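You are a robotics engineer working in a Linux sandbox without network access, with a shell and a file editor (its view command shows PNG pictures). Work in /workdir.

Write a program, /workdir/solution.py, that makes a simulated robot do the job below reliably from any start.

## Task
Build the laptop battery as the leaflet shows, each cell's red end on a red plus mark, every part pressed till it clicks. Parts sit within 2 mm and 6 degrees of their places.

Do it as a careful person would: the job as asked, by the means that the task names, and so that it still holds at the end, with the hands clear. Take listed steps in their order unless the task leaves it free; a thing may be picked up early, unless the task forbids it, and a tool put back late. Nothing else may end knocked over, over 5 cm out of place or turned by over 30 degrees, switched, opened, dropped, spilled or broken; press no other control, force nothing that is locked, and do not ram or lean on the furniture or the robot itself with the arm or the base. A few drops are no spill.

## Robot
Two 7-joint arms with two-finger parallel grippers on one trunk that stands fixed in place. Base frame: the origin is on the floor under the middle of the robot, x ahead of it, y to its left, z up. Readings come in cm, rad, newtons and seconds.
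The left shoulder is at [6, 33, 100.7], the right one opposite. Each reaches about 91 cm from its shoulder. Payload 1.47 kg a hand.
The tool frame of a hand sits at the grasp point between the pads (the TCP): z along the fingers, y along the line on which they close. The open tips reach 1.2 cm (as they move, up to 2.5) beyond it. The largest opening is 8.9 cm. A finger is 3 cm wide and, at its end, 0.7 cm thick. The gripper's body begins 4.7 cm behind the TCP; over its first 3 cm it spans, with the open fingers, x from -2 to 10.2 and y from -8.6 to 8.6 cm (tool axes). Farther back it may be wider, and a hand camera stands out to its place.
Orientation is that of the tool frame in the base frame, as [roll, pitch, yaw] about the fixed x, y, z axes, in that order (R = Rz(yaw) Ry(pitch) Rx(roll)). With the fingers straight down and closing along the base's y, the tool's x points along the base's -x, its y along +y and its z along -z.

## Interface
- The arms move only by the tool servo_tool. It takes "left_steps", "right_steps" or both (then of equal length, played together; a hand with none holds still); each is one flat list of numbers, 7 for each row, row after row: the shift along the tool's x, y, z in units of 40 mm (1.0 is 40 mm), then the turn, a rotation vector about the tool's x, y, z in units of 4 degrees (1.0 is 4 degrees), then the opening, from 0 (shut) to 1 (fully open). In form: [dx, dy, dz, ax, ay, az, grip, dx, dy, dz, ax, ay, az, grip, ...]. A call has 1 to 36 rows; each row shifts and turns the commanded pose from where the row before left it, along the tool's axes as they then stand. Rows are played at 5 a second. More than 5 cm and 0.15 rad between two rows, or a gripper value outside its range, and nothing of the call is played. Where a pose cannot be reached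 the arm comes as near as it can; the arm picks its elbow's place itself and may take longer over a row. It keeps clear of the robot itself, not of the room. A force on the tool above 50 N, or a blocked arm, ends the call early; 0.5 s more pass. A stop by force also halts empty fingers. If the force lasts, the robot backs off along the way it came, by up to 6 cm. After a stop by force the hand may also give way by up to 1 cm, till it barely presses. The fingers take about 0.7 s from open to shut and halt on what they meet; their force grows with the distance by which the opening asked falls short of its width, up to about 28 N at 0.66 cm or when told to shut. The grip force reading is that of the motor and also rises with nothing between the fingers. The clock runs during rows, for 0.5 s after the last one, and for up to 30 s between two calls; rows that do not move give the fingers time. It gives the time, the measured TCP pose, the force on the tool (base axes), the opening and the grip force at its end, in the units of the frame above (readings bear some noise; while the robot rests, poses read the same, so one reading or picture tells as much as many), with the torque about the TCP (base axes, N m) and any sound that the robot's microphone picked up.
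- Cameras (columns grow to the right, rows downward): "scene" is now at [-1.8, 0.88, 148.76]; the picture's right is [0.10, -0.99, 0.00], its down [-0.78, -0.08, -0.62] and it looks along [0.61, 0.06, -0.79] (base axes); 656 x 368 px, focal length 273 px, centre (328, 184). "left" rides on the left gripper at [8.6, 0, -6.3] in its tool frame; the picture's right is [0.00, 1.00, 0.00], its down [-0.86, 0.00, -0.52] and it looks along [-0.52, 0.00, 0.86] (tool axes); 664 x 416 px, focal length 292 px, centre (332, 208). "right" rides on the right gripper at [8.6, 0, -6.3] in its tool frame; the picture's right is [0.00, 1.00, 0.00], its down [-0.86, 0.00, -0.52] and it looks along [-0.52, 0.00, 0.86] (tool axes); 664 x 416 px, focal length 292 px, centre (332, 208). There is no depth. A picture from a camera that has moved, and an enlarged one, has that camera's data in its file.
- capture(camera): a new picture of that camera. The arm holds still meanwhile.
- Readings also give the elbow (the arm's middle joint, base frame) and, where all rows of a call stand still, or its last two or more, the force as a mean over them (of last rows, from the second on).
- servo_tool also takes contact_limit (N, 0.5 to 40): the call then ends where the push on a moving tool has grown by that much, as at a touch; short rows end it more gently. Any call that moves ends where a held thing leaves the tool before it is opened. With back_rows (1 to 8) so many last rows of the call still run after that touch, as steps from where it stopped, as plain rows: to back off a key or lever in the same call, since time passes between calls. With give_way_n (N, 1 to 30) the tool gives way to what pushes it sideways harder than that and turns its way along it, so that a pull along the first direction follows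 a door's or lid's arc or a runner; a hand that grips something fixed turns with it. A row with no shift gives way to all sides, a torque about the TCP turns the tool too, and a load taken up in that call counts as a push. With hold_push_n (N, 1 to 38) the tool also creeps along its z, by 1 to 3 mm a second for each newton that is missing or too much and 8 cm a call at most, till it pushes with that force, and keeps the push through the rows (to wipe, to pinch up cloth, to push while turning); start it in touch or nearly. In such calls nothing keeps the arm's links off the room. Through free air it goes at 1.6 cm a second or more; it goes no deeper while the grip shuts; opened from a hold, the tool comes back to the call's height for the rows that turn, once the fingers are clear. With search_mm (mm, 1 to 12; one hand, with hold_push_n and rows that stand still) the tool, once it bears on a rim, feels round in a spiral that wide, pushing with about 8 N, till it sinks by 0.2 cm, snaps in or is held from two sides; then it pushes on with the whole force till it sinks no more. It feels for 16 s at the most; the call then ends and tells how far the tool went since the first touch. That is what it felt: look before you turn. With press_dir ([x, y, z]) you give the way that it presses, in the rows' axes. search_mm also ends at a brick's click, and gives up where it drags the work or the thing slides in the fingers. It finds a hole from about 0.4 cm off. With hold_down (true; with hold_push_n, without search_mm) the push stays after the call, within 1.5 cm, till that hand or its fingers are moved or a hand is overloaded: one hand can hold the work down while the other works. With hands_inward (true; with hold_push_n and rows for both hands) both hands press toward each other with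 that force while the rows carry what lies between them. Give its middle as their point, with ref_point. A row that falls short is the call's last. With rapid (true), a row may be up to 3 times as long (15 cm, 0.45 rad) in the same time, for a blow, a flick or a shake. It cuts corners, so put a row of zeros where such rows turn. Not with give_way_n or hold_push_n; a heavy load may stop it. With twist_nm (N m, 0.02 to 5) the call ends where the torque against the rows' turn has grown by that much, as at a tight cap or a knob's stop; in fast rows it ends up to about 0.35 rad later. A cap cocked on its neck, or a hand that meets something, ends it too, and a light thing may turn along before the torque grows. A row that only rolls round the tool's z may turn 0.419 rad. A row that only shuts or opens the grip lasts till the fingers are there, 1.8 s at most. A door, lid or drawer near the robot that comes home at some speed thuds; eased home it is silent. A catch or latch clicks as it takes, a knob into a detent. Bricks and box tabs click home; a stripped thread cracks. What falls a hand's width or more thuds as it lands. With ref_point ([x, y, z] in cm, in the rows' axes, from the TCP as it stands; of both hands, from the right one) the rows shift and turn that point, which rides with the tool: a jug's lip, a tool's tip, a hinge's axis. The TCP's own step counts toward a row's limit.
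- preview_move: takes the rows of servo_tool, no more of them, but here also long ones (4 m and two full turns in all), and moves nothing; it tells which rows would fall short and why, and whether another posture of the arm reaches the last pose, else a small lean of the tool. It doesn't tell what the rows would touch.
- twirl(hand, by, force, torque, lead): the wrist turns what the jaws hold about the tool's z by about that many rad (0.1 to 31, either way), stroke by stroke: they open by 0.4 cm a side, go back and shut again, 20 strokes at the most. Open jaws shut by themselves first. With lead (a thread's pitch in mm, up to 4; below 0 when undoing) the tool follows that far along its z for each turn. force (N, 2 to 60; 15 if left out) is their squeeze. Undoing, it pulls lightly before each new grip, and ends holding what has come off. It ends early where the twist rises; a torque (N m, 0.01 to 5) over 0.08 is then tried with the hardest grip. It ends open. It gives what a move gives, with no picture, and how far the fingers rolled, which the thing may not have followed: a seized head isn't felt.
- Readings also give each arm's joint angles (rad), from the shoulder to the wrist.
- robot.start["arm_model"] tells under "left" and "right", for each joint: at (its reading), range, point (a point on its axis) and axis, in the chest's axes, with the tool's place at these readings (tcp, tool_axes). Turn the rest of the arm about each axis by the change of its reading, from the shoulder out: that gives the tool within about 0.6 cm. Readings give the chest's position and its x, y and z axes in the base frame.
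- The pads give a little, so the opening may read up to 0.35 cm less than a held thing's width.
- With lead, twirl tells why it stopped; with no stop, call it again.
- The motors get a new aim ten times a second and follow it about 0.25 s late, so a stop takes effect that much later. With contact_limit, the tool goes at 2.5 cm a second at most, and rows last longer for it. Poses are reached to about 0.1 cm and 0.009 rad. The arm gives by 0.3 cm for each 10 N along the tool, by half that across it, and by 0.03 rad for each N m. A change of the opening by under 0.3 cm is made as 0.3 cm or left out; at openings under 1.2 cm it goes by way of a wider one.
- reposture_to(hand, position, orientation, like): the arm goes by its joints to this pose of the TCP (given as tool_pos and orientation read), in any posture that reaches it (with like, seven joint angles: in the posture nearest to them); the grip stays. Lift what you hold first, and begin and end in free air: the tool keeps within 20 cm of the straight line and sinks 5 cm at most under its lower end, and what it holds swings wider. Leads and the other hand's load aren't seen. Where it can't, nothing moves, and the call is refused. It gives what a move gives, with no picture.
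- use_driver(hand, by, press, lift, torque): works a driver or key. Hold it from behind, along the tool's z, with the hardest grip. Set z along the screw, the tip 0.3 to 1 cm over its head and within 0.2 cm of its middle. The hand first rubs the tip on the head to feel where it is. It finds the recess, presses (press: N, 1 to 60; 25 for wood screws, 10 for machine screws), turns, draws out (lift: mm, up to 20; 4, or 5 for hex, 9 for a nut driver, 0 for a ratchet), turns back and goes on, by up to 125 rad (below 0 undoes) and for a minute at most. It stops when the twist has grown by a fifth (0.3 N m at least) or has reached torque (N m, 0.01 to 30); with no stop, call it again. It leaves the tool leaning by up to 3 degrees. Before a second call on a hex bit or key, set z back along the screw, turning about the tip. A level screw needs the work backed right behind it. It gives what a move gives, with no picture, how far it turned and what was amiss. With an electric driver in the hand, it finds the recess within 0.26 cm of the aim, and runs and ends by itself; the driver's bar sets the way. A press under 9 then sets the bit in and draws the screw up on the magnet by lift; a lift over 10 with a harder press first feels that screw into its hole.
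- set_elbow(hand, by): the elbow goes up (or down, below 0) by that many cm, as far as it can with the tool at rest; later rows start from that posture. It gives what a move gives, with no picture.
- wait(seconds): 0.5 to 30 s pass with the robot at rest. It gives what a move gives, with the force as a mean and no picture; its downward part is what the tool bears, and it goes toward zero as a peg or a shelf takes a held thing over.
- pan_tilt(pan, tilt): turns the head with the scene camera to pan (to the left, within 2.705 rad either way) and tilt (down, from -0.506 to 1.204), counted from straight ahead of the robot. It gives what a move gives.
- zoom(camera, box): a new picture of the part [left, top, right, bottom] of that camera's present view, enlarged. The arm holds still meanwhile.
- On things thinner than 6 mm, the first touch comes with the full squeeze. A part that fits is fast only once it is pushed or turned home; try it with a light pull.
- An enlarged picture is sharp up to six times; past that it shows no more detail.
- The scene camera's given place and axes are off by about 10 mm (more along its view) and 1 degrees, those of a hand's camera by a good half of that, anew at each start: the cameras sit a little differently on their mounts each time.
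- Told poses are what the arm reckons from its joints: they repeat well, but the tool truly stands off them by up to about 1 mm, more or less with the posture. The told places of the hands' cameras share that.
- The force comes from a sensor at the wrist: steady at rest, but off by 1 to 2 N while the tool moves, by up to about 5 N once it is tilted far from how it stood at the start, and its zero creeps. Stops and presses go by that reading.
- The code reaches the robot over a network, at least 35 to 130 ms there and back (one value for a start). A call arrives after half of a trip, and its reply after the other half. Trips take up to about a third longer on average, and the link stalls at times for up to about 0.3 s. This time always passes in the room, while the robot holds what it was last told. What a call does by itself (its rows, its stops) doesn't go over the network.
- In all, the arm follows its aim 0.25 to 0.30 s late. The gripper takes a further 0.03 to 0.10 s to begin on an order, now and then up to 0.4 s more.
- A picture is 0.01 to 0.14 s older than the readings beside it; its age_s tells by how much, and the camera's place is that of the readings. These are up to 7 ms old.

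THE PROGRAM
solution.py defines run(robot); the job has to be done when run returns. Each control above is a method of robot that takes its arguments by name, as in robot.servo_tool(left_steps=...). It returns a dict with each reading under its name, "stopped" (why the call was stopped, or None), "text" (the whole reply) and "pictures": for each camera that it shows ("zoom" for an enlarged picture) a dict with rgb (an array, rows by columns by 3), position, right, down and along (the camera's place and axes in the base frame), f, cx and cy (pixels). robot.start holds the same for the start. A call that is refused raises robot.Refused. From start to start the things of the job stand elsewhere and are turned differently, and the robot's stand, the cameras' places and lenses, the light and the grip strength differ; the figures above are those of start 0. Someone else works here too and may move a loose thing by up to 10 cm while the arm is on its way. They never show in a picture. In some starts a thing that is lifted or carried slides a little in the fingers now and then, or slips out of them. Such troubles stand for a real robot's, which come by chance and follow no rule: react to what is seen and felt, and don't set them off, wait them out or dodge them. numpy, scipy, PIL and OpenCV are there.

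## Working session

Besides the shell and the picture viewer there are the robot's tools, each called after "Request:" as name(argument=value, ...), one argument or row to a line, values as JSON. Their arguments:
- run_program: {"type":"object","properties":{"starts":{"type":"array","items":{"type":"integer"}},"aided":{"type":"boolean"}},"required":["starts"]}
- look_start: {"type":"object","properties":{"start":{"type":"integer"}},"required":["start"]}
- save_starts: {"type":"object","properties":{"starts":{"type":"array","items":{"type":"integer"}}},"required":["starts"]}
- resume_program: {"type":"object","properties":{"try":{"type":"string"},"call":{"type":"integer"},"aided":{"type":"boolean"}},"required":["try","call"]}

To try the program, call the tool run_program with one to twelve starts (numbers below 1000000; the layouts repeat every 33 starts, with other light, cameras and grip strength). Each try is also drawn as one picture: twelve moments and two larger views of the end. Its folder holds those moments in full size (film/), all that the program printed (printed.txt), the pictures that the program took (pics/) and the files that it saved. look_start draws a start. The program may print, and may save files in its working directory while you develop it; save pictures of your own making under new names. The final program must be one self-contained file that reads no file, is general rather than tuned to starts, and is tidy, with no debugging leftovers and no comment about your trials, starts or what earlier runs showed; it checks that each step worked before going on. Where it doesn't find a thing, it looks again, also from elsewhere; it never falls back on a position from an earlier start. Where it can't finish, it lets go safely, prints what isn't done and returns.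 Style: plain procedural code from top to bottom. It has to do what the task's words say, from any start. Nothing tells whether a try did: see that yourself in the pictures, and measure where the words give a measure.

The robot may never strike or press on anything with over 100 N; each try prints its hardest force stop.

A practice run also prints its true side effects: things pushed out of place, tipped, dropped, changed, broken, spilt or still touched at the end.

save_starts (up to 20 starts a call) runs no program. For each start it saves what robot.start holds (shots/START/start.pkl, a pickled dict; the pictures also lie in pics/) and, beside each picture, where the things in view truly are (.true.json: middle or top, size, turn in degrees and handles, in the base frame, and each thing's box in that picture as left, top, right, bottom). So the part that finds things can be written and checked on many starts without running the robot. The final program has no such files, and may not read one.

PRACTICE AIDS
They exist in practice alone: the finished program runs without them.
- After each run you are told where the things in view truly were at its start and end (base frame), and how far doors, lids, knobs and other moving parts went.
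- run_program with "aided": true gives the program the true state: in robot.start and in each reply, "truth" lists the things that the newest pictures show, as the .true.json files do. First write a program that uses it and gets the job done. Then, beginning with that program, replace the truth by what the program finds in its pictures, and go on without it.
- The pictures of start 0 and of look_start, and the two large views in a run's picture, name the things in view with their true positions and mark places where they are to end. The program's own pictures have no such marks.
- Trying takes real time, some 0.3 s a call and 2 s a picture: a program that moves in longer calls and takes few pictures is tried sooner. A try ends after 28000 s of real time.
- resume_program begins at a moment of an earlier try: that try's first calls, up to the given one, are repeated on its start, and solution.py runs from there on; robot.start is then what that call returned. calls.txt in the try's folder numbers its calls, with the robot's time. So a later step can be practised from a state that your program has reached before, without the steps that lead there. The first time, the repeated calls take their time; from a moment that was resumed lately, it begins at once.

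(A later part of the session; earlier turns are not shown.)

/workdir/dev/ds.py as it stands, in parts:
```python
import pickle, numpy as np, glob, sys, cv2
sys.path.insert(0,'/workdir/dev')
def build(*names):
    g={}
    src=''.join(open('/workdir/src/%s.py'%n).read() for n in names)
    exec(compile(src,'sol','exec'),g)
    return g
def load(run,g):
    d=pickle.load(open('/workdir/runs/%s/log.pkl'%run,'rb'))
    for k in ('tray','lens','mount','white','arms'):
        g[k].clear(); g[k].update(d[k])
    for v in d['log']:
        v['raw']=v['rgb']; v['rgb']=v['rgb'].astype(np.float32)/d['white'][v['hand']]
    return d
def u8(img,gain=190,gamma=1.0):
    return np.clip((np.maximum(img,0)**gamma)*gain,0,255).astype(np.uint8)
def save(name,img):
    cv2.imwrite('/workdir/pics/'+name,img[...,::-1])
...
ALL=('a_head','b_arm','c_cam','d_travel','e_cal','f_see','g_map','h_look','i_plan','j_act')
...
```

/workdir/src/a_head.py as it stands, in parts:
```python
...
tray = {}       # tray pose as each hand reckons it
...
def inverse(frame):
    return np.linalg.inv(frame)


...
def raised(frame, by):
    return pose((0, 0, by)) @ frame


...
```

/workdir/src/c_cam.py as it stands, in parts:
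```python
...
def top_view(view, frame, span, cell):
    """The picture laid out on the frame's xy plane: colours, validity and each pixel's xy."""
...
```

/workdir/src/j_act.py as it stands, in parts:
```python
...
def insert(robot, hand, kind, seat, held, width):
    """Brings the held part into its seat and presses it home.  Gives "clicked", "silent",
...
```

View /workdir/pics/m.png

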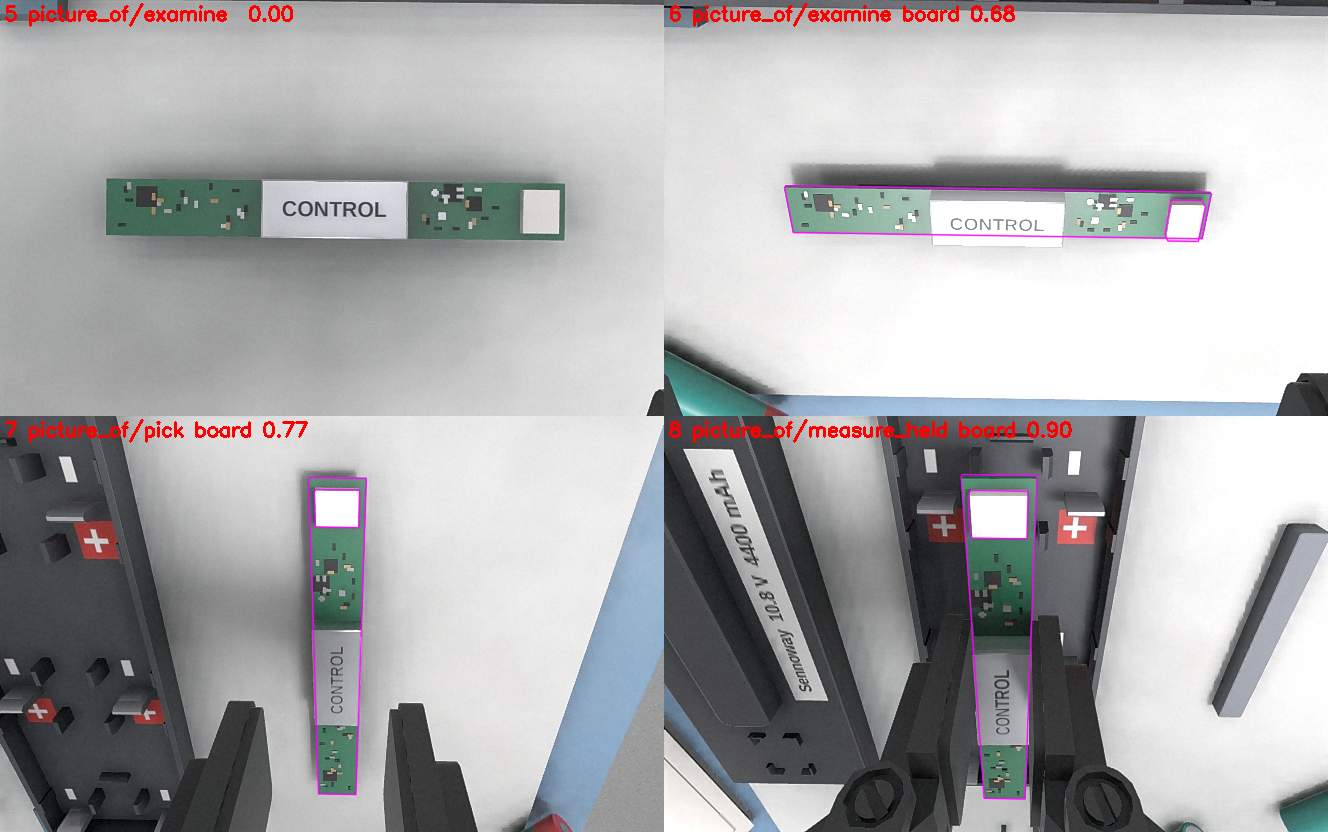

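```bash
cd /workdir; cut -c1-200 runs/004_start0/printed.txt | head -34; echo ======; cut -c1-160 runs/005_start0/printed.txt | head -30; echo =====; cut -c1-160 runs/008_start0/printed.txt | head -20
```

```text
(0, 0, array([56.6,  2. , 90.9])) t 3.2 p [56.71, 2.06, 90.99] o [3.14, 0.0, 3.14] F [-0.1, 0.0, 0.3] M [0.01, -0.02, 0.0] open 8.88 0.0 q [1.044, 0.546, -0.63, 1.573, 0.344, 1.136, -2.806]
(0, 25, array([60.1,  2. , 91.6])) t 5.1 p [59.99, 1.95, 91.53] o [-3.138, -0.208, -3.138] F [-0.4, 0.1, 0.3] M [-0.02, -0.06, 0.0] open 8.88 0.0 q [0.766, 0.829, -0.525, 1.037, 0.454, 1.562, -2.836]
(45, 0, array([56.6, -2.9, 94.4])) t 7.8 p [56.66, -2.89, 94.25] o [3.138, 0.002, -2.362] F [0.1, -0.3, 0.4] M [0.04, -0.01, 0.0] open 8.88 0.0 q [1.117, 0.66, -0.731, 1.349, 0.436, 1.299, -1.988]
(90, 0, array([61.5, -4.9, 94.4])) t 9.7 p [61.42, -4.9, 94.32] o [3.142, 0.0, -1.569] F [-0.3, 0.0, 0.0] M [0.01, -0.03, 0.02] open 8.88 0.1 q [0.977, 0.915, -0.798, 0.942, 0.606, 1.482, -1.211]
(90, 0, array([61.5,  0.2, 85.8])) t 11.8 p [61.52, 0.12, 85.92] o [3.142, 0.002, -1.569] F [-0.3, 0.0, 0.3] M [0.0, -0.05, 0.0] open 8.88 0.0 q [1.059, 0.876, -0.817, 1.316, 0.639, 1.216, -1.361]
(135, 0, array([66.4, -2.9, 94.4])) t 14.9 p [66.22, -2.77, 94.36] o [3.14, -0.009, -0.785] F [-0.2, -0.1, -0.2] M [0.02, -0.02, 0.0] open 8.88 0.1 q [0.513, 1.108, 0.106, 0.401, -0.093, 1.627, -0.232
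(180, 0, array([66.4,  2. , 90.9])) t 16.9 p [66.65, 1.06, 91.63] o [-3.14, 0.005, -0.129] F [0.2, 0.0, 0.0] M [0.0, 0.02, 0.0] open 8.88 0.0 q [0.482, 1.401, -0.024, -0.075, 0.026, 1.822, 0.354]
(180, 31, array([57.5,  2. , 91.2])) t 17.8 p [66.64, 1.04, 91.66] o [-3.14, 0.005, -0.131] F [0.2, 0.0, 0.0] M [0.0, 0.02, 0.0] open 8.88 0.1 q [0.483, 1.4, -0.024, -0.075, 0.026, 1.822, 0.354]
(225, 0, array([65.7,  6.2, 92.7])) t 18.9 p [66.79, 1.72, 91.82] o [-3.136, 0.012, -0.002] F [0.3, -0.2, 0.2] M [0.03, 0.04, 0.0] open 8.88 0.1 q [0.473, 1.393, -0.024, -0.07, 0.026, 1.831, 0.473]
(270, 0, array([61.5,  7.9, 92.7])) t 19.9 p [66.65, 1.88, 91.92] o [-3.128, 0.023, 0.068] F [0.0, -0.1, 0.1] M [0.01, 0.0, 0.0] open 8.88 0.1 q [0.473, 1.379, -0.026, -0.047, 0.026, 1.836, 0.541]
(270, 0, array([61.5,  3.8, 85.8])) t 20.8 p [66.6, 1.86, 91.69] o [-3.129, 0.021, 0.138] F [0.1, -0.3, 0.1] M [0.03, 0.01, 0.0] open 8.88 0.2 q [0.473, 1.391, -0.026, -0.065, 0.028, 1.838, 0.611]
(180, 31, array([57.5,  2. , 95.2])) t 21.7 p [66.62, 1.76, 91.8] o [-3.129, 0.021, 0.136] F [0.0, -0.1, 0.1] M [0.01, 0.0, 0.0] open 8.88 0.0 q [0.473, 1.384, -0.026, -0.052, 0.028, 1.834, 0.611]
(0, 0, array([56.6,  2. , 90.9])) t 27.1 p [54.18, -2.68, 93.97] o [-3.14, 0.0, 3.141] F [-0.2, 0.1, -0.1] M [-0.01, -0.04, -0.01] open 8.88 0.1 q [-1.611, -1.169, 1.475, 1.573, 1.164, 1.658, 3.063]
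(0, 25, array([60.1,  2. , 91.6])) t 28.1 p [54.18, -2.7, 93.97] o [3.141, 0.0, 3.141] F [-0.3, -0.1, 0.2] M [0.01, -0.04, 0.0] open 8.88 0.1 q [-1.611, -1.168, 1.475, 1.574, 1.166, 1.656, 3.061]
(45, 0, array([56.6,  6.9, 94.4])) t 29.0 p [54.18, -2.61, 93.97] o [3.141, 0.002, 3.131] F [-0.3, -0.2, 0.0] M [0.04, -0.04, -0.01] open 8.88 0.1 q [-1.614, -1.204, 1.445, 1.571, 1.201, 1.686, 3.063]
(90, 0, array([61.5,  8.9, 94.4])) t 29.9 p [54.17, -2.6, 93.97] o [3.141, 0.002, 3.133] F [-0.3, -0.4, 0.1] M [0.07, -0.04, 0.0] open 8.88 0.1 q [-1.614, -1.203, 1.445, 1.571, 1.201, 1.686, 3.063]
(90, 0, array([61.5,  3.8, 85.8])) t 30.8 p [54.17, -2.6, 93.97] o [3.141, 0.002, 3.133] F [-0.2, -0.4, 0.2] M [0.07, -0.03, 0.0] open 8.88 0.2 q [-1.614, -1.203, 1.445, 1.571, 1.201, 1.686, 3.063]
(135, 0, array([66.4,  6.9, 94.4])) t 31.7 p [54.17, -2.6, 93.97] o [3.141, 0.002, 3.133] F [-0.2, -0.4, 0.0] M [0.07, -0.03, 0.0] open 8.88 0.1 q [-1.614, -1.203, 1.445, 1.571, 1.201, 1.686, 3.063]
(180, 0, array([66.4,  2. , 90.9])) t 32.6 p [54.17, -2.6, 93.97] o [3.141, 0.002, 3.133] F [-0.2, -0.3, 0.2] M [0.05, -0.03, 0.0] open 8.88 0.0 q [-1.614, -1.203, 1.445, 1.571, 1.201, 1.686, 3.063]
(180, 31, array([57.5,  2. , 91.2])) t 33.7 p [54.21, -2.56, 93.85] o [3.122, 0.002, 3.074] F [-0.3, 0.2, 0.3] M [-0.01, -0.06, 0.0] open 8.88 0.1 q [-1.728, -1.569, 1.105, 1.571, 1.59, 2.037, 3.063]
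(225, 0, array([65.7, -2.2, 92.7])) t 34.8 p [54.71, -2.59, 93.8] o [3.121, 0.0, -3.093] F [-0.2, 0.0, 0.2] M [0.01, -0.05, 0.0] open 8.88 0.1 q [-1.744, -1.557, 1.115, 1.548, 1.59, 2.03, 2.95]
(270, 0, array([61.5, -3.9, 92.7])) t 35.7 p [54.71, -2.59, 93.79] o [3.121, 0.0, -3.084] F [0.0, -0.4, 0.3] M [0.05, -0.01, 0.0] open 8.88 0.0 q [-1.742, -1.557, 1.115, 1.548, 1.59, 2.03, 2.941]
(270, 0, array([61.5,  0.2, 85.8])) t 36.6 p [54.71, -2.59, 93.8] o [3.121, 0.0, -3.084] F [0.1, -0.2, 0.2] M [0.02, 0.0, -0.01] open 8.88 0.1 q [-1.742, -1.557, 1.115, 1.548, 1.59, 2.03, 2.941]
(180, 31, array([57.5,  2. , 95.2])) t 37.5 p [54.71, -2.59, 93.8] o [3.121, 0.0, -3.084] F [-0.1, -0.3, 0.4] M [0.05, -0.02, 0.0] open 8.88 0.0 q [-1.742, -1.557, 1.115, 1.548, 1.59, 2.03, 2.941]
 t 42.9 p [52.29, -26.81, 85.82] o [3.14, -0.543, 0.007] F [0.1, 0.1, 0.1] M [-0.03, 0.06, -0.02] open 8.88 0.0 q [-1.37, -1.627, 1.447, 2.541, 1.885, 1.3, -0.808]
 t 44.4 p [58.02, -26.8, 86.4] o [-3.141, 0.0, -0.002] F [-0.3, 0.0, 0.5] M [0.01, -0.06, -0.01] open 8.88 0.1 q [-1.911, -1.433, 1.403, 1.864, 1.388, 1.689, -0.654]
 t 47.5 p [56.16, -25.05, 86.32] o [-3.14, -0.002, 1.567] F [0.1, -0.1, 0.2] M [0.02, 0.02, -0.01] open 8.88 0.0 q [-1.817, -1.351, 1.443, 1.932, 1.321, 1.613, -2.194]
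 t 50.6 p [51.73, -26.78, 85.66] o [-3.138, 0.267, -3.141] F [-0.2, 0.1, 0.2] M [-0.01, 0.0, -0.01] open 8.88 0.2 q [-1.478, -0.08, 1.635, 2.482, 0.082, 0.393, -3.046]
 t 52.0 p [51.92, -25.99, 85.66] o [-3.035, 0.251, -2.882] F [-0.1, -0.3, 0.0] M [0.03, -0.01, 0.01] open 8.88 0.0 q [-2.464, -0.019, 2.63, 2.466, -0.185, 0.405, -3.061]
 t 52.9 p [51.91, -25.87, 85.64] o [-3.037, 0.251, -2.872] F [0.3, -0.3, 0.1] M [0.05, 0.06, 0.01] open 8.88 0.0 q [-2.461, -0.019, 2.628, 2.466, -0.18, 0.403, -3.072]
 t 56.4 p [58.65, -14.76, 86.11] o [3.141, -0.005, 1.569] F [-0.6, 0.8, 0.1] M [-0.08, -0.08, -0.02] open 8.88 0.0 q [-2.283, -0.473, 2.538, 1.82, 0.332, 0.946, -1.457]
 t 59.5 p [54.26, -16.68, 85.29] o [3.141, 0.265, 3.14] F [-0.1, -0.2, 0.3] M [0.03, 0.01, 0.01] open 8.88 0.1 q [-2.267, -0.182, 2.615, 2.295, -0.005, 0.44, -2.77]
======
(0, 0, array([56.6,  2. , 90.9])) t 2.8 p [56.63, 2.01, 91.04] o [3.14, 0.0, -3.14] F [0.1, -0.4, 0.3] M [0.05, 0.01, 0.0] open 8.88 0.1 q [0.562, 0.463, -0.014
(0, 12, array([60.1,  2. , 91.6])) t 5.1 p [60.04, 2.02, 91.62] o [3.141, -0.21, -3.14] F [0.0, 0.0, 0.3] M [0.0, 0.0, 0.01] open 8.88 0.1 q [0.473, 0.773, 0.01
(60, 10, array([56.3, -2.2, 90.3])) t 7.5 p [56.31, -2.16, 90.3] o [-2.99, 0.087, -2.086] F [-0.2, -0.2, 0.3] M [0.03, -0.03, 0.0] open 8.88 0.1 q [0.63, 0.438,
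(90, 10, array([58.7, -2.9, 90.7])) t 8.9 p [58.78, -2.92, 90.69] o [-2.969, -0.004, -1.566] F [-0.1, 0.2, 0.0] M [-0.05, -0.04, -0.01] open 8.88 0.0 q [0.616, 
(120, 15, array([59.7, -2.2, 91. ])) t 10.5 p [59.7, -2.17, 91.04] o [-2.913, -0.133, -1.062] F [0.3, 0.3, 0.2] M [-0.05, 0.04, -0.02] open 8.88 0.1 q [0.613, 0
(180, 10, array([63.5,  2. , 91.5])) t 12.4 p [63.52, 2.04, 91.55] o [3.141, -0.175, 0.002] F [-0.1, 0.0, 0.1] M [-0.01, -0.03, 0.0] open 8.88 0.1 q [0.518, 0.5
(180, 31, array([57.5,  2. , 89.2])) t 14.0 p [57.33, 2.01, 89.15] o [-3.14, -0.539, -0.001] F [0.1, 0.4, 0.6] M [-0.05, 0.05, -0.03] open 8.88 0.1 q [0.578, 0.
(180, 31, array([57.5,  2. , 99.2])) t 15.2 p [57.45, 2.03, 99.17] o [-3.141, -0.543, -0.002] F [-0.1, -0.2, 0.0] M [0.02, -0.02, 0.02] open 8.88 0.1 q [0.541, 
(225, 0, array([64.9,  5.4, 90.9])) t 16.9 p [64.96, 5.45, 90.88] o [-3.14, 0.003, 0.784] F [0.1, 0.0, 0.1] M [0.0, 0.02, 0.0] open 8.88 0.0 q [0.436, 0.691, 0.
(270, 0, array([61.5,  6.9, 90.9])) t 18.7 p [61.52, 6.85, 90.95] o [3.14, 0.004, 1.569] F [0.4, 0.2, -0.1] M [-0.03, 0.05, 0.0] open 8.88 0.0 q [0.447, 0.534, 
(270, 0, array([61.5,  3.8, 85.8])) t 19.8 p [61.55, 3.8, 85.89] o [3.14, 0.002, 1.569] F [-0.3, 0.1, 0.5] M [0.0, -0.06, 0.0] open 8.88 0.1 q [0.487, 0.635, -0
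(0, 0, array([56.6,  2. , 90.9])) t 29.3 p [56.62, 2.08, 90.89] o [-3.14, 0.002, 3.14] F [0.2, -0.4, 0.0] M [0.06, 0.02, 0.0] open 8.88 0.1 q [0.611, 0.543, -0.
(0, 12, array([60.1,  2. , 91.6])) t 31.0 p [60.01, 2.04, 91.63] o [3.138, -0.208, -3.14] F [0.1, -0.6, 0.1] M [0.1, -0.01, -0.01] open 8.88 0.1 q [0.517, 0.894
(60, 10, array([56.3,  6.2, 90.3])) t 33.3 p [56.37, 6.22, 90.3] o [2.988, 0.087, 2.087] F [0.0, -0.5, 0.1] M [0.06, 0.0, 0.01] open 8.88 0.0 q [0.674, 0.525, 0
(90, 10, array([58.7,  6.9, 90.7])) t 34.8 p [58.69, 6.88, 90.75] o [2.971, 0.002, 1.567] F [-0.4, -0.3, 0.0] M [0.03, -0.05, 0.0] open 8.88 0.0 q [0.667, 0.607
(120, 15, array([59.7,  6.2, 91. ])) t 36.4 p [59.73, 6.24, 91.02] o [2.911, -0.129, 1.063] F [-0.2, 0.0, 0.2] M [-0.01, -0.01, 0.0] open 8.88 0.0 q [0.674, 0.5
(180, 10, array([63.5,  2. , 91.5])) t 38.2 p [63.56, 1.99, 91.55] o [3.141, -0.173, -0.003] F [-0.1, -0.2, 0.1] M [0.03, 0.0, 0.0] open 8.88 0.0 q [0.574, 0.64
(180, 31, array([57.5,  2. , 89.2])) t 39.8 p [57.45, 1.89, 89.19] o [3.141, -0.543, 0.002] F [0.5, -0.2, 0.1] M [-0.02, 0.07, 0.0] open 8.88 0.0 q [0.663, 0.36
(180, 31, array([57.5,  2. , 99.2])) t 41.0 p [57.51, 1.99, 99.19] o [-3.14, -0.545, -0.005] F [0.2, 0.1, 0.0] M [-0.02, 0.04, -0.01] open 8.88 0.0 q [0.634, 0.
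(225, 0, array([64.9, -1.4, 90.9])) t 42.7 p [64.94, -1.41, 90.94] o [3.142, 0.004, -0.791] F [0.1, -0.1, 0.3] M [0.02, 0.0, 0.0] open 8.88 0.1 q [0.468, 0.777,
(270, 0, array([61.5, -2.9, 90.9])) t 44.5 p [61.47, -2.87, 90.88] o [-3.142, 0.0, -1.569] F [-0.2, -0.3, 0.1] M [0.06, -0.02, 0.0] open 8.88 0.0 q [0.506, 0.60
(270, 0, array([61.5,  0.2, 85.8])) t 46.4 p [61.52, 0.16, 85.92] o [-3.142, 0.0, -1.571] F [0.1, 0.0, 0.0] M [0.0, 0.01, -0.01] open 8.88 0.0 q [0.545, 0.71, -
clock: 46.4
left_tool_pos: [37.99, 32.96, 100.0]
left_orientation: [3.14, -0.003, 0.003]
left_contact_force: [-0.1, 0.1, 0.0]
left_moment: [-0.02, -0.02, 0.0]
left_opening: 8.88
left_finger_force: 0.1
left_joint angles: [0.003, -0.541, -0.003, 2.445, 0.0, 1.234, 0.005]
=====
True ['stopped', 'text', 'clock', 'left_tool_pos', 'left_orientation', 'left_contact_force', 'left_moment', 'left_opening', 'left_finger_force', 'left_joint ang
at t 83.2 p [61.59, 1.9, 84.04] o [-3.141, -0.001, 1.574] F [0.0, -0.7, 0.5] M [0.1, 0.01, -0.03] op 0.0 21.1
still1 t 84.2 p [61.51, 1.99, 84.0] o [3.142, -0.002, 1.568] F [0.0, -0.4, 0.3] M [0.06, -0.01, -0.01] op 2.67 0.1
still1 t 85.0 p [61.51, 1.98, 83.99] o [3.142, -0.002, 1.568] F [0.0, -0.5, 0.2] M [0.06, 0.0, -0.01] op 2.67 0.2
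still1 t 85.9 p [61.51, 1.98, 83.99] o [3.142, -0.002, 1.568] F [-0.1, -0.4, 0.3] M [0.05, 0.0, -0.01] op 2.67 0.2
still1 t 86.7 p [61.51, 1.98, 83.99] o [3.142, -0.002, 1.568] F [-0.1, -0.5, 0.3] M [0.08, -0.01, -0.01] op 2.67 0.1
still1 t 87.5 p [61.51, 1.98, 83.99] o [3.142, -0.002, 1.568] F [-0.1, -0.2, 0.2] M [0.03, -0.01, -0.01] op 2.67 0.1
still5 t 89.1 p [61.51, 1.98, 83.99] o [3.142, -0.002, 1.568] F [0.0, -0.2, 0.4] M [0.03, 0.0, 0.0] op 2.67 0.1
still5 t 90.7 p [61.51, 1.98, 83.99] o [3.142, -0.002, 1.568] F [0.0, -0.5, 0.3] M [0.07, 0.01, -0.01] op 2.67 0.1
still5 t 92.4 p [61.51, 1.98, 83.99] o [3.142, -0.002, 1.568] F [0.0, -0.2, 0.3] M [0.03, 0.0, 0.0] op 2.67 0.0
wait t 95.0 p [61.51, 1.98, 83.99] o [3.142, -0.002, 1.568] F [0.0, -0.3, 0.4] M [0.05, 0.0, 0.0] op 2.67 0.0
y+.03 t 95.8 p [61.51, 1.98, 83.99] o [3.142, -0.002, 1.568] F [0.0, -0.4, 0.3] M [0.06, 0.0, 0.0] op 2.67 0.0
y+.03 t 96.6 p [61.49, 2.1, 83.98] o [3.142, -0.002, 1.568] F [0.1, -0.2, 0.3] M [0.02, 0.03, 0.0] op 2.67 0.0
y+.03 t 97.4 p [61.49, 2.09, 83.98] o [3.142, -0.002, 1.568] F [0.1, -0.5, 0.3] M [0.07, 0.03, 0.0] op 2.67 0.0
y+.03 t 98.2 p [61.49, 2.08, 83.98] o [3.142, -0.002, 1.568] F [0.2, -0.4, 0.3] M [0.06, 0.04, -0.01] op 2.67 0.1
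y+.03 t 99.0 p [61.49, 2.19, 83.97] o [3.142, -0.002, 1.568] F [0.0, -0.5, 0.2] M [0.07, 0.02, -0.01] op 2.67 0.0
y+.03 t 99.8 p [61.51, 2.17, 83.98] o [3.142, -0.002, 1.568] F [0.0, -0.3, 0.2] M [0.03, 0.01, -0.02] op 2.67 0.1
y+.03 t 100.7 p [61.5, 2.17, 83.98] o [3.142, -0.002, 1.568] F [0.1, -0.4, 0.3] M [0.04, 0.03, 0.0] op 2.67 0.0
y+.03 t 101.5 p [61.48, 2.26, 83.98] o [3.142, -0.002, 1.568] F [0.1, -0.3, 0.4] M [0.03, 0.02, -0.01] op 2.67 0.0
z-.4 t 102.5 p [61.51, 2.28, 83.57] o [3.142, -0.002, 1.568] F [-0.3, -0.3, 0.5] M [0.05, -0.04, 0.0] op 2.67 0.0
```

```bash
cd /workdir; python3 - <<'EOF'
import sys; sys.path.insert(0,'/workdir/dev')
from ds import *
g=build(*ALL); globals().update({k:v for k,v in g.items() if not k.startswith('__')})
d=load('010_start0',g)
v=d['log'][1]; T=tray[v['hand']]
print(inverse(T)@v['camera'][:,3])
ims=[]
for z in (0.3,1.2):
    im,valid,xy=top_view(v,raised(T,z),(-13,13,-4.5,4.5),0.02)
    im=u8(im,330,0.9)[::-1].copy()
    for x in range(-12,13): cv2.line(im,(int((x+13)/.02),440),(int((x+13)/.02),450),(255,255,0),1); cv2.putText(im,str(x),(int((x+13)/.02)-6,436),0,.4,(255,0,0),1)
    for y in (-.8,.8): cv2.line(im,(0,int((4.5-y)/.02)),(1300,int((4.5-y)/.02)),(0,255,0),1)
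    ims.append(im)
save('m.png',np.vstack(ims))
EOF
```

```text
[ 2.05686799  0.6581172  26.6407507   1.        ]
```

View /workdir/pics/m.png

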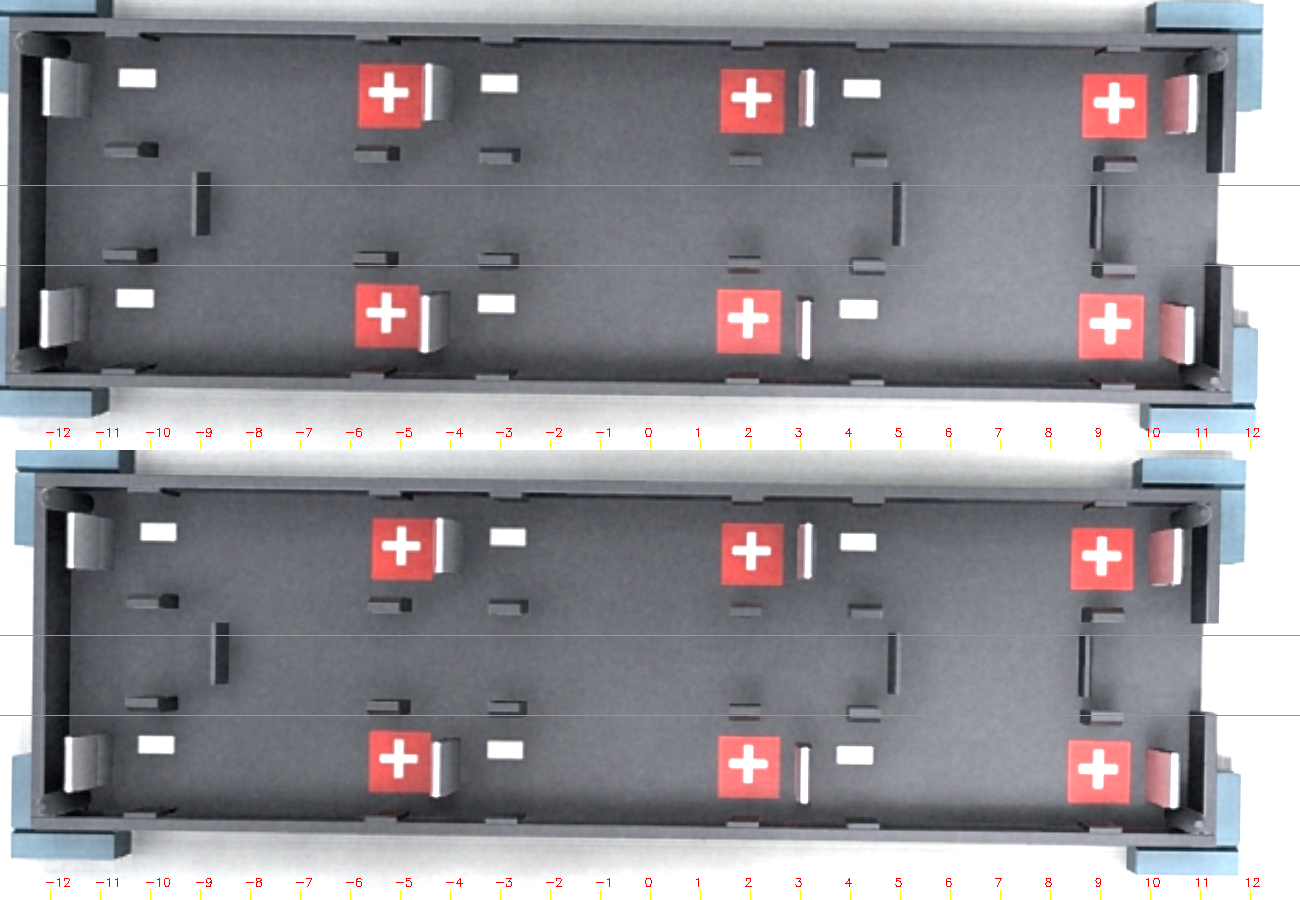

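```bash
cd /workdir; ls; wc -l src/*; cat src/a_head.py src/b_arm.py
```

```text
__pycache__
dev
mk.sh
pics
runs
shots
solution.py
src
start0
  119 src/a_head.py
  116 src/b_arm.py
   86 src/c_cam.py
   53 src/collect.py
   89 src/d_travel.py
  143 src/e_cal.py
  130 src/f_see.py
  127 src/g_map.py
  106 src/h_look.py
  154 src/i_plan.py
  227 src/j_act.py
   59 src/z_dev.py
 1409 total
"""Builds the laptop battery in the leaflet's order: control board, contact block,
far row of cells, near row of cells, lid, two feet.

Lengths are in cm and poses are 4x4 matrices.  A part's x runs along its length to its
marked end (plug, fins, red cap, triangle) and its z is up.  The tray's frame lies on the
work board under the tray's middle, with x toward the contact block.
"""
import itertools

import cv2
import numpy as np
from scipy.ndimage import correlate1d, gaussian_filter1d, minimum_filter1d
from scipy.optimize import least_squares
from scipy.spatial.transform import Rotation

HANDS = ("left", "right")
FULL_OPENING = 8.88
CAMERA_PITCH = 31.2
ROUGH_BENCH_HEIGHT = 75.0

# The kit, as half sizes.
HALF = {"board": (6.45, 0.8, 0.4), "block": (1.4, 0.8, 0.8), "cell": (3.25, 0.9, 0.9),
        "lid": (11.3, 3.4, 0.65), "foot": (1.2, 0.8, 0.55), "tray": (11.3, 3.4, 0.6)}
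RIDGE_HALF, RIDGE_MIDDLE = (5.5, 1.0, 0.45), (0, 0, 1.1)
TRAY_FLOOR = 0.3
PLUS_MARKS = np.array([(x + 2.37, y, TRAY_FLOOR) for y in (2.1, -2.1) for x in (-6.9, 0.0, 6.9)])

# The middles of the seated parts in the tray's frame, in the leaflet's order.
SEATS = {"board": [(-1.4, 0.0, 0.7)], "block": [(10.5, 0.0, 1.1)],
         "cell": [(x, y, 1.2) for y in (2.1, -2.1) for x in (-6.9, 0.0, 6.9)],
         "lid": [(0.0, 0.0, 1.85)], "foot": [(-8.6, 0.0, 3.05), (8.6, 0.0, 3.05)]}

# Where the fingers may be on a part that goes into its seat: lowest corner, least and most x.
SEAT_GRIP = {"board": (-0.25, 1.4, 1.4), "block": (0.27, -0.5, 0.5), "cell": (-0.32, -1.0, 1.0),
             "lid": (0.8, -4.0, 4.0), "foot": (-0.1, -0.5, 0.5)}
# How high over its seat a part rests before it is pressed.
PROUD = {"board": 0.12, "block": 0.12, "cell": 0.6, "lid": 0.12, "foot": 0.12}
HOVER, APPROACH, RELAY_COST = 3.0, 5.0, 3.0
HARDEST_PRESS = 36.0

# The work board and what is fixed on it, in the tray's frame: x from, x to, y from, y to, top.
WORK_BOARD = (-35.0, 35.0, -18.5, 14.5, 0.0)
RISER = (-7.0, 3.0, -9.95, -9.05, 0.7)
STUDS = [(x - 0.3, x + 0.3, y - 0.2, y + 0.2, 0.4)
         for x in (-22.9, -18.1, 18.1, 22.9) for y in (-7.0, -5.1, -1.5, 0.4, 4.0, 5.9)]
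TRAY_WALLS = [(-11.3, 11.3, 3.1, 3.4, 1.2), (-11.3, 11.3, -3.4, -3.1, 1.2), (-11.3, -11.0, -3.4, 3.4, 1.2)]
TRAY_HOLDERS = [(x - 1.2, x + 1.2, y - 1.0, y + 1.0, 1.0) for x in (-10.8, 10.8) for y in (-3.1, 3.1)]
TRAY_POSTS = [(x - 0.3, x + 0.3, y - 0.15, y + 0.15, 1.2) for x in (-9.3, -4.55, -2.4, 2.4, 4.55, 9.3) for y in (-1, 1)]
TRAY_PLATES = [(x - 0.2, x + 0.2, y - 0.6, y + 0.6, 1.6) for x in (-10.4, -3.45, 3.45, 10.4) for y in (-2.1, 2.1)]
FITTINGS = [WORK_BOARD, RISER, *STUDS, (-11.3, 11.3, -3.4, 3.4, TRAY_FLOOR),
            *TRAY_WALLS, *TRAY_HOLDERS, *TRAY_POSTS, *TRAY_PLATES]
TABLE_LEVEL = -0.8
LEAFLET_SLOPE, LEAFLET_HEIGHT = 1.8, 25.0
BENCH, MAP_CELL = (-48.0, 48.0, -22.0, 38.0), 0.1

now = {}        # the newest readings
sounds = []     # what has been heard
arms = {}       # kinematic model of each arm
aim = {}        # commanded tool pose of each hand
jaws = {}       # commanded opening of each hand
mount = {}      # told camera pose in each tool frame
lens = {}       # true camera pose in each told camera frame
white = {}      # colour of the work board in each camera
tray = {}       # tray pose as each hand reckons it
world = {}      # work board frame, leaflet, loose parts and seated parts


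# ---------------------------------------------------------------- poses

def pose(position=(0, 0, 0), turn=None):
    result = np.eye(4)
    result[:3, 3] = position
    if turn is not None:
        result[:3, :3] = turn
    return result


def turned(axes, degrees):
    """A pure turn about the named axes, each taken as the turns before it left them."""
    return pose(turn=Rotation.from_euler(axes.upper(), degrees, degrees=True).as_matrix())


def nudge(six):
    return pose(six[:3], Rotation.from_rotvec(six[3:]).as_matrix())


def inverse(frame):
    return np.linalg.inv(frame)


def apply(frame, points):
    return np.asarray(points, float) @ frame[:3, :3].T + frame[:3, 3]


def raised(frame, by):
    return pose((0, 0, by)) @ frame


def heading(vector):
    return np.degrees(np.arctan2(vector[1], vector[0]))


def angle(a, b):
    return np.degrees(np.arccos(np.clip(np.dot(a, b), -1, 1)))


def tool_turn(yaw, pitch=0.0, roll=0.0):
    """Fingers down with the camera's side toward yaw; a positive pitch lifts that side."""
    return turned("zxy", [yaw, 180 + roll, pitch])


def grid(*axes):
    return np.array(list(itertools.product(*axes)), float)


def corners(half):
    return grid((-1, 1), (-1, 1), (-1, 1)) * half


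# ---------------------------------------------------------------- arm kinematics

def load_arms(start):
    chest = pose(start["chest position"], np.array(start["chest axes"]).T)
    for hand in HANDS:
        model = start["arm_model"][hand]
        axes = np.array(model["axis"]) @ chest[:3, :3].T
        arms[hand] = {"at": np.array(model["at"]), "range": np.array(model["range"]),
                      "point": apply(chest, model["point"]),
                      "axis": axes / np.linalg.norm(axes, axis=1, keepdims=True),
                      "tool": chest @ pose(model["tcp"], np.array(model["tool_axes"]).T)}


def forward(hand, joints):
    """The tool's pose and the Jacobian (turns weighted as 30 cm a radian)."""
    arm = arms[hand]
    turns = Rotation.from_rotvec(arm["axis"] * (joints - arm["at"])[:, None]).as_matrix()
    chain, points, axes = np.eye(4), [], []
    for turn, point, axis in zip(turns, arm["point"], arm["axis"]):
        points.append(apply(chain, point))
        axes.append(chain[:3, :3] @ axis)
        chain = chain @ pose(point - turn @ point, turn)
    tool, axes = chain @ arm["tool"], np.array(axes)
    return tool, np.vstack([np.cross(axes, tool[:3, 3] - points).T, 30 * axes.T])


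def posture(hand, goal):
    """Joint angles with the elbow up and room to every limit, or None."""
    arm = arms[hand]
    wrist = apply(goal, (0, 0, -24.7)) - arm["point"][0]
    if not 22 < np.linalg.norm(wrist) < 73:
        return None
    swing = np.arctan2(wrist[1], wrist[0]) * np.sign(arm["axis"][0][2])
    moving = [0, 1, 3, 4, 5, 6]
    for upper_arm_roll in (0.0, -0.4, 0.4):
        joints = np.array([swing, 0.5, upper_arm_roll, 1.6, 0.0, 1.1, 0.0])
        tool, jacobian = forward(hand, joints)
        joints[6] = np.arctan2(np.cross(tool[:3, 0], goal[:3, 0]) @ jacobian[3:, 6] / 30,
                               tool[:3, 0] @ goal[:3, 0])
        for _ in range(25):
            tool, jacobian = forward(hand, joints)
            twist = Rotation.from_matrix(goal[:3, :3] @ tool[:3, :3].T).as_rotvec()
            error = np.r_[goal[:3, 3] - tool[:3, 3], 30 * twist]
            if np.linalg.norm(error) < 0.02:
                break
            jacobian = jacobian[:, moving]
            step = np.linalg.solve(jacobian.T @ jacobian + 0.5 * np.eye(6), jacobian.T @ error)
            joints[moving] += step * min(1.0, 0.4 / np.abs(step).max())
        else:
            return None
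        joints[6] = (joints[6] + np.pi) % (2 * np.pi) - np.pi
        if joints[3] < 0.68:
            return None
        low, high = arm["range"].T
        if np.all((joints > low + 0.15) & (joints < high - 0.15)) and joints[5] > 0.2:
            return joints
    return None


# ---------------------------------------------------------------- moving

def take_readings(reply):
    now.update(reply)
    if reply.get("heard"):
        sounds.append(str(reply["heard"]))
    return reply


def read_tool(hand):
    turn = Rotation.from_euler("xyz", now[hand + "_orientation"]).as_matrix()
    return pose(now[hand + "_tool_pos"], turn)


def servo(robot, hand, goal, step=1.5, **options):
    """Moves in a straight line from the commanded pose; tells whether it got there."""
    start = aim[hand]
    shift = goal[:3, 3] - start[:3, 3]
    twist = Rotation.from_matrix(start[:3, :3].T @ goal[:3, :3]).as_rotvec()
    count = int(np.clip(np.ceil(max(np.linalg.norm(shift) / step, np.linalg.norm(twist) / 0.07)), 1, 36))
    rows = []
    for row in range(count):
        axes = (start @ nudge(np.r_[0, 0, 0, twist * row / count]))[:3, :3]
        rows += [*(axes.T @ shift / count / 4), *(np.degrees(twist) / count / 4), jaws[hand] / FULL_OPENING]
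    reply = take_readings(robot.servo_tool(**{hand + "_steps": [float(v) for v in rows]}, **options))
    if not reply["stopped"]:
        aim[hand] = goal
        return True
    reached = read_tool(hand)
    part = np.clip((reached[:3, 3] - start[:3, 3]) @ shift / max(shift @ shift, 1e-9), 0, 1)
    aim[hand] = pose(part * shift) @ start @ nudge(np.r_[0, 0, 0, twist * part])
    if np.linalg.norm(aim[hand][:3, 3] - reached[:3, 3]) > 0.3:
        aim[hand] = reached
    return False


def feel(robot, hand, goal, newtons=3.5):
    """Moves slowly toward the goal; tells whether it touched something on the way."""
    return not servo(robot, hand, goal, step=0.15, contact_limit=newtons)


def set_jaws(robot, hand, opening):
    jaws[hand] = opening
    servo(robot, hand, aim[hand])


def reposture(robot, hand, goal, joints):
    angles = Rotation.from_matrix(goal[:3, :3]).as_euler("xyz")
    try:
        reply = take_readings(robot.reposture_to(hand=hand, position=goal[:3, 3].tolist(),
                                                 orientation=angles.tolist(), like=joints.tolist()))
    except robot.Refused:
        return False
    aim[hand] = read_tool(hand) if reply["stopped"] else goal
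    return not reply["stopped"]
```

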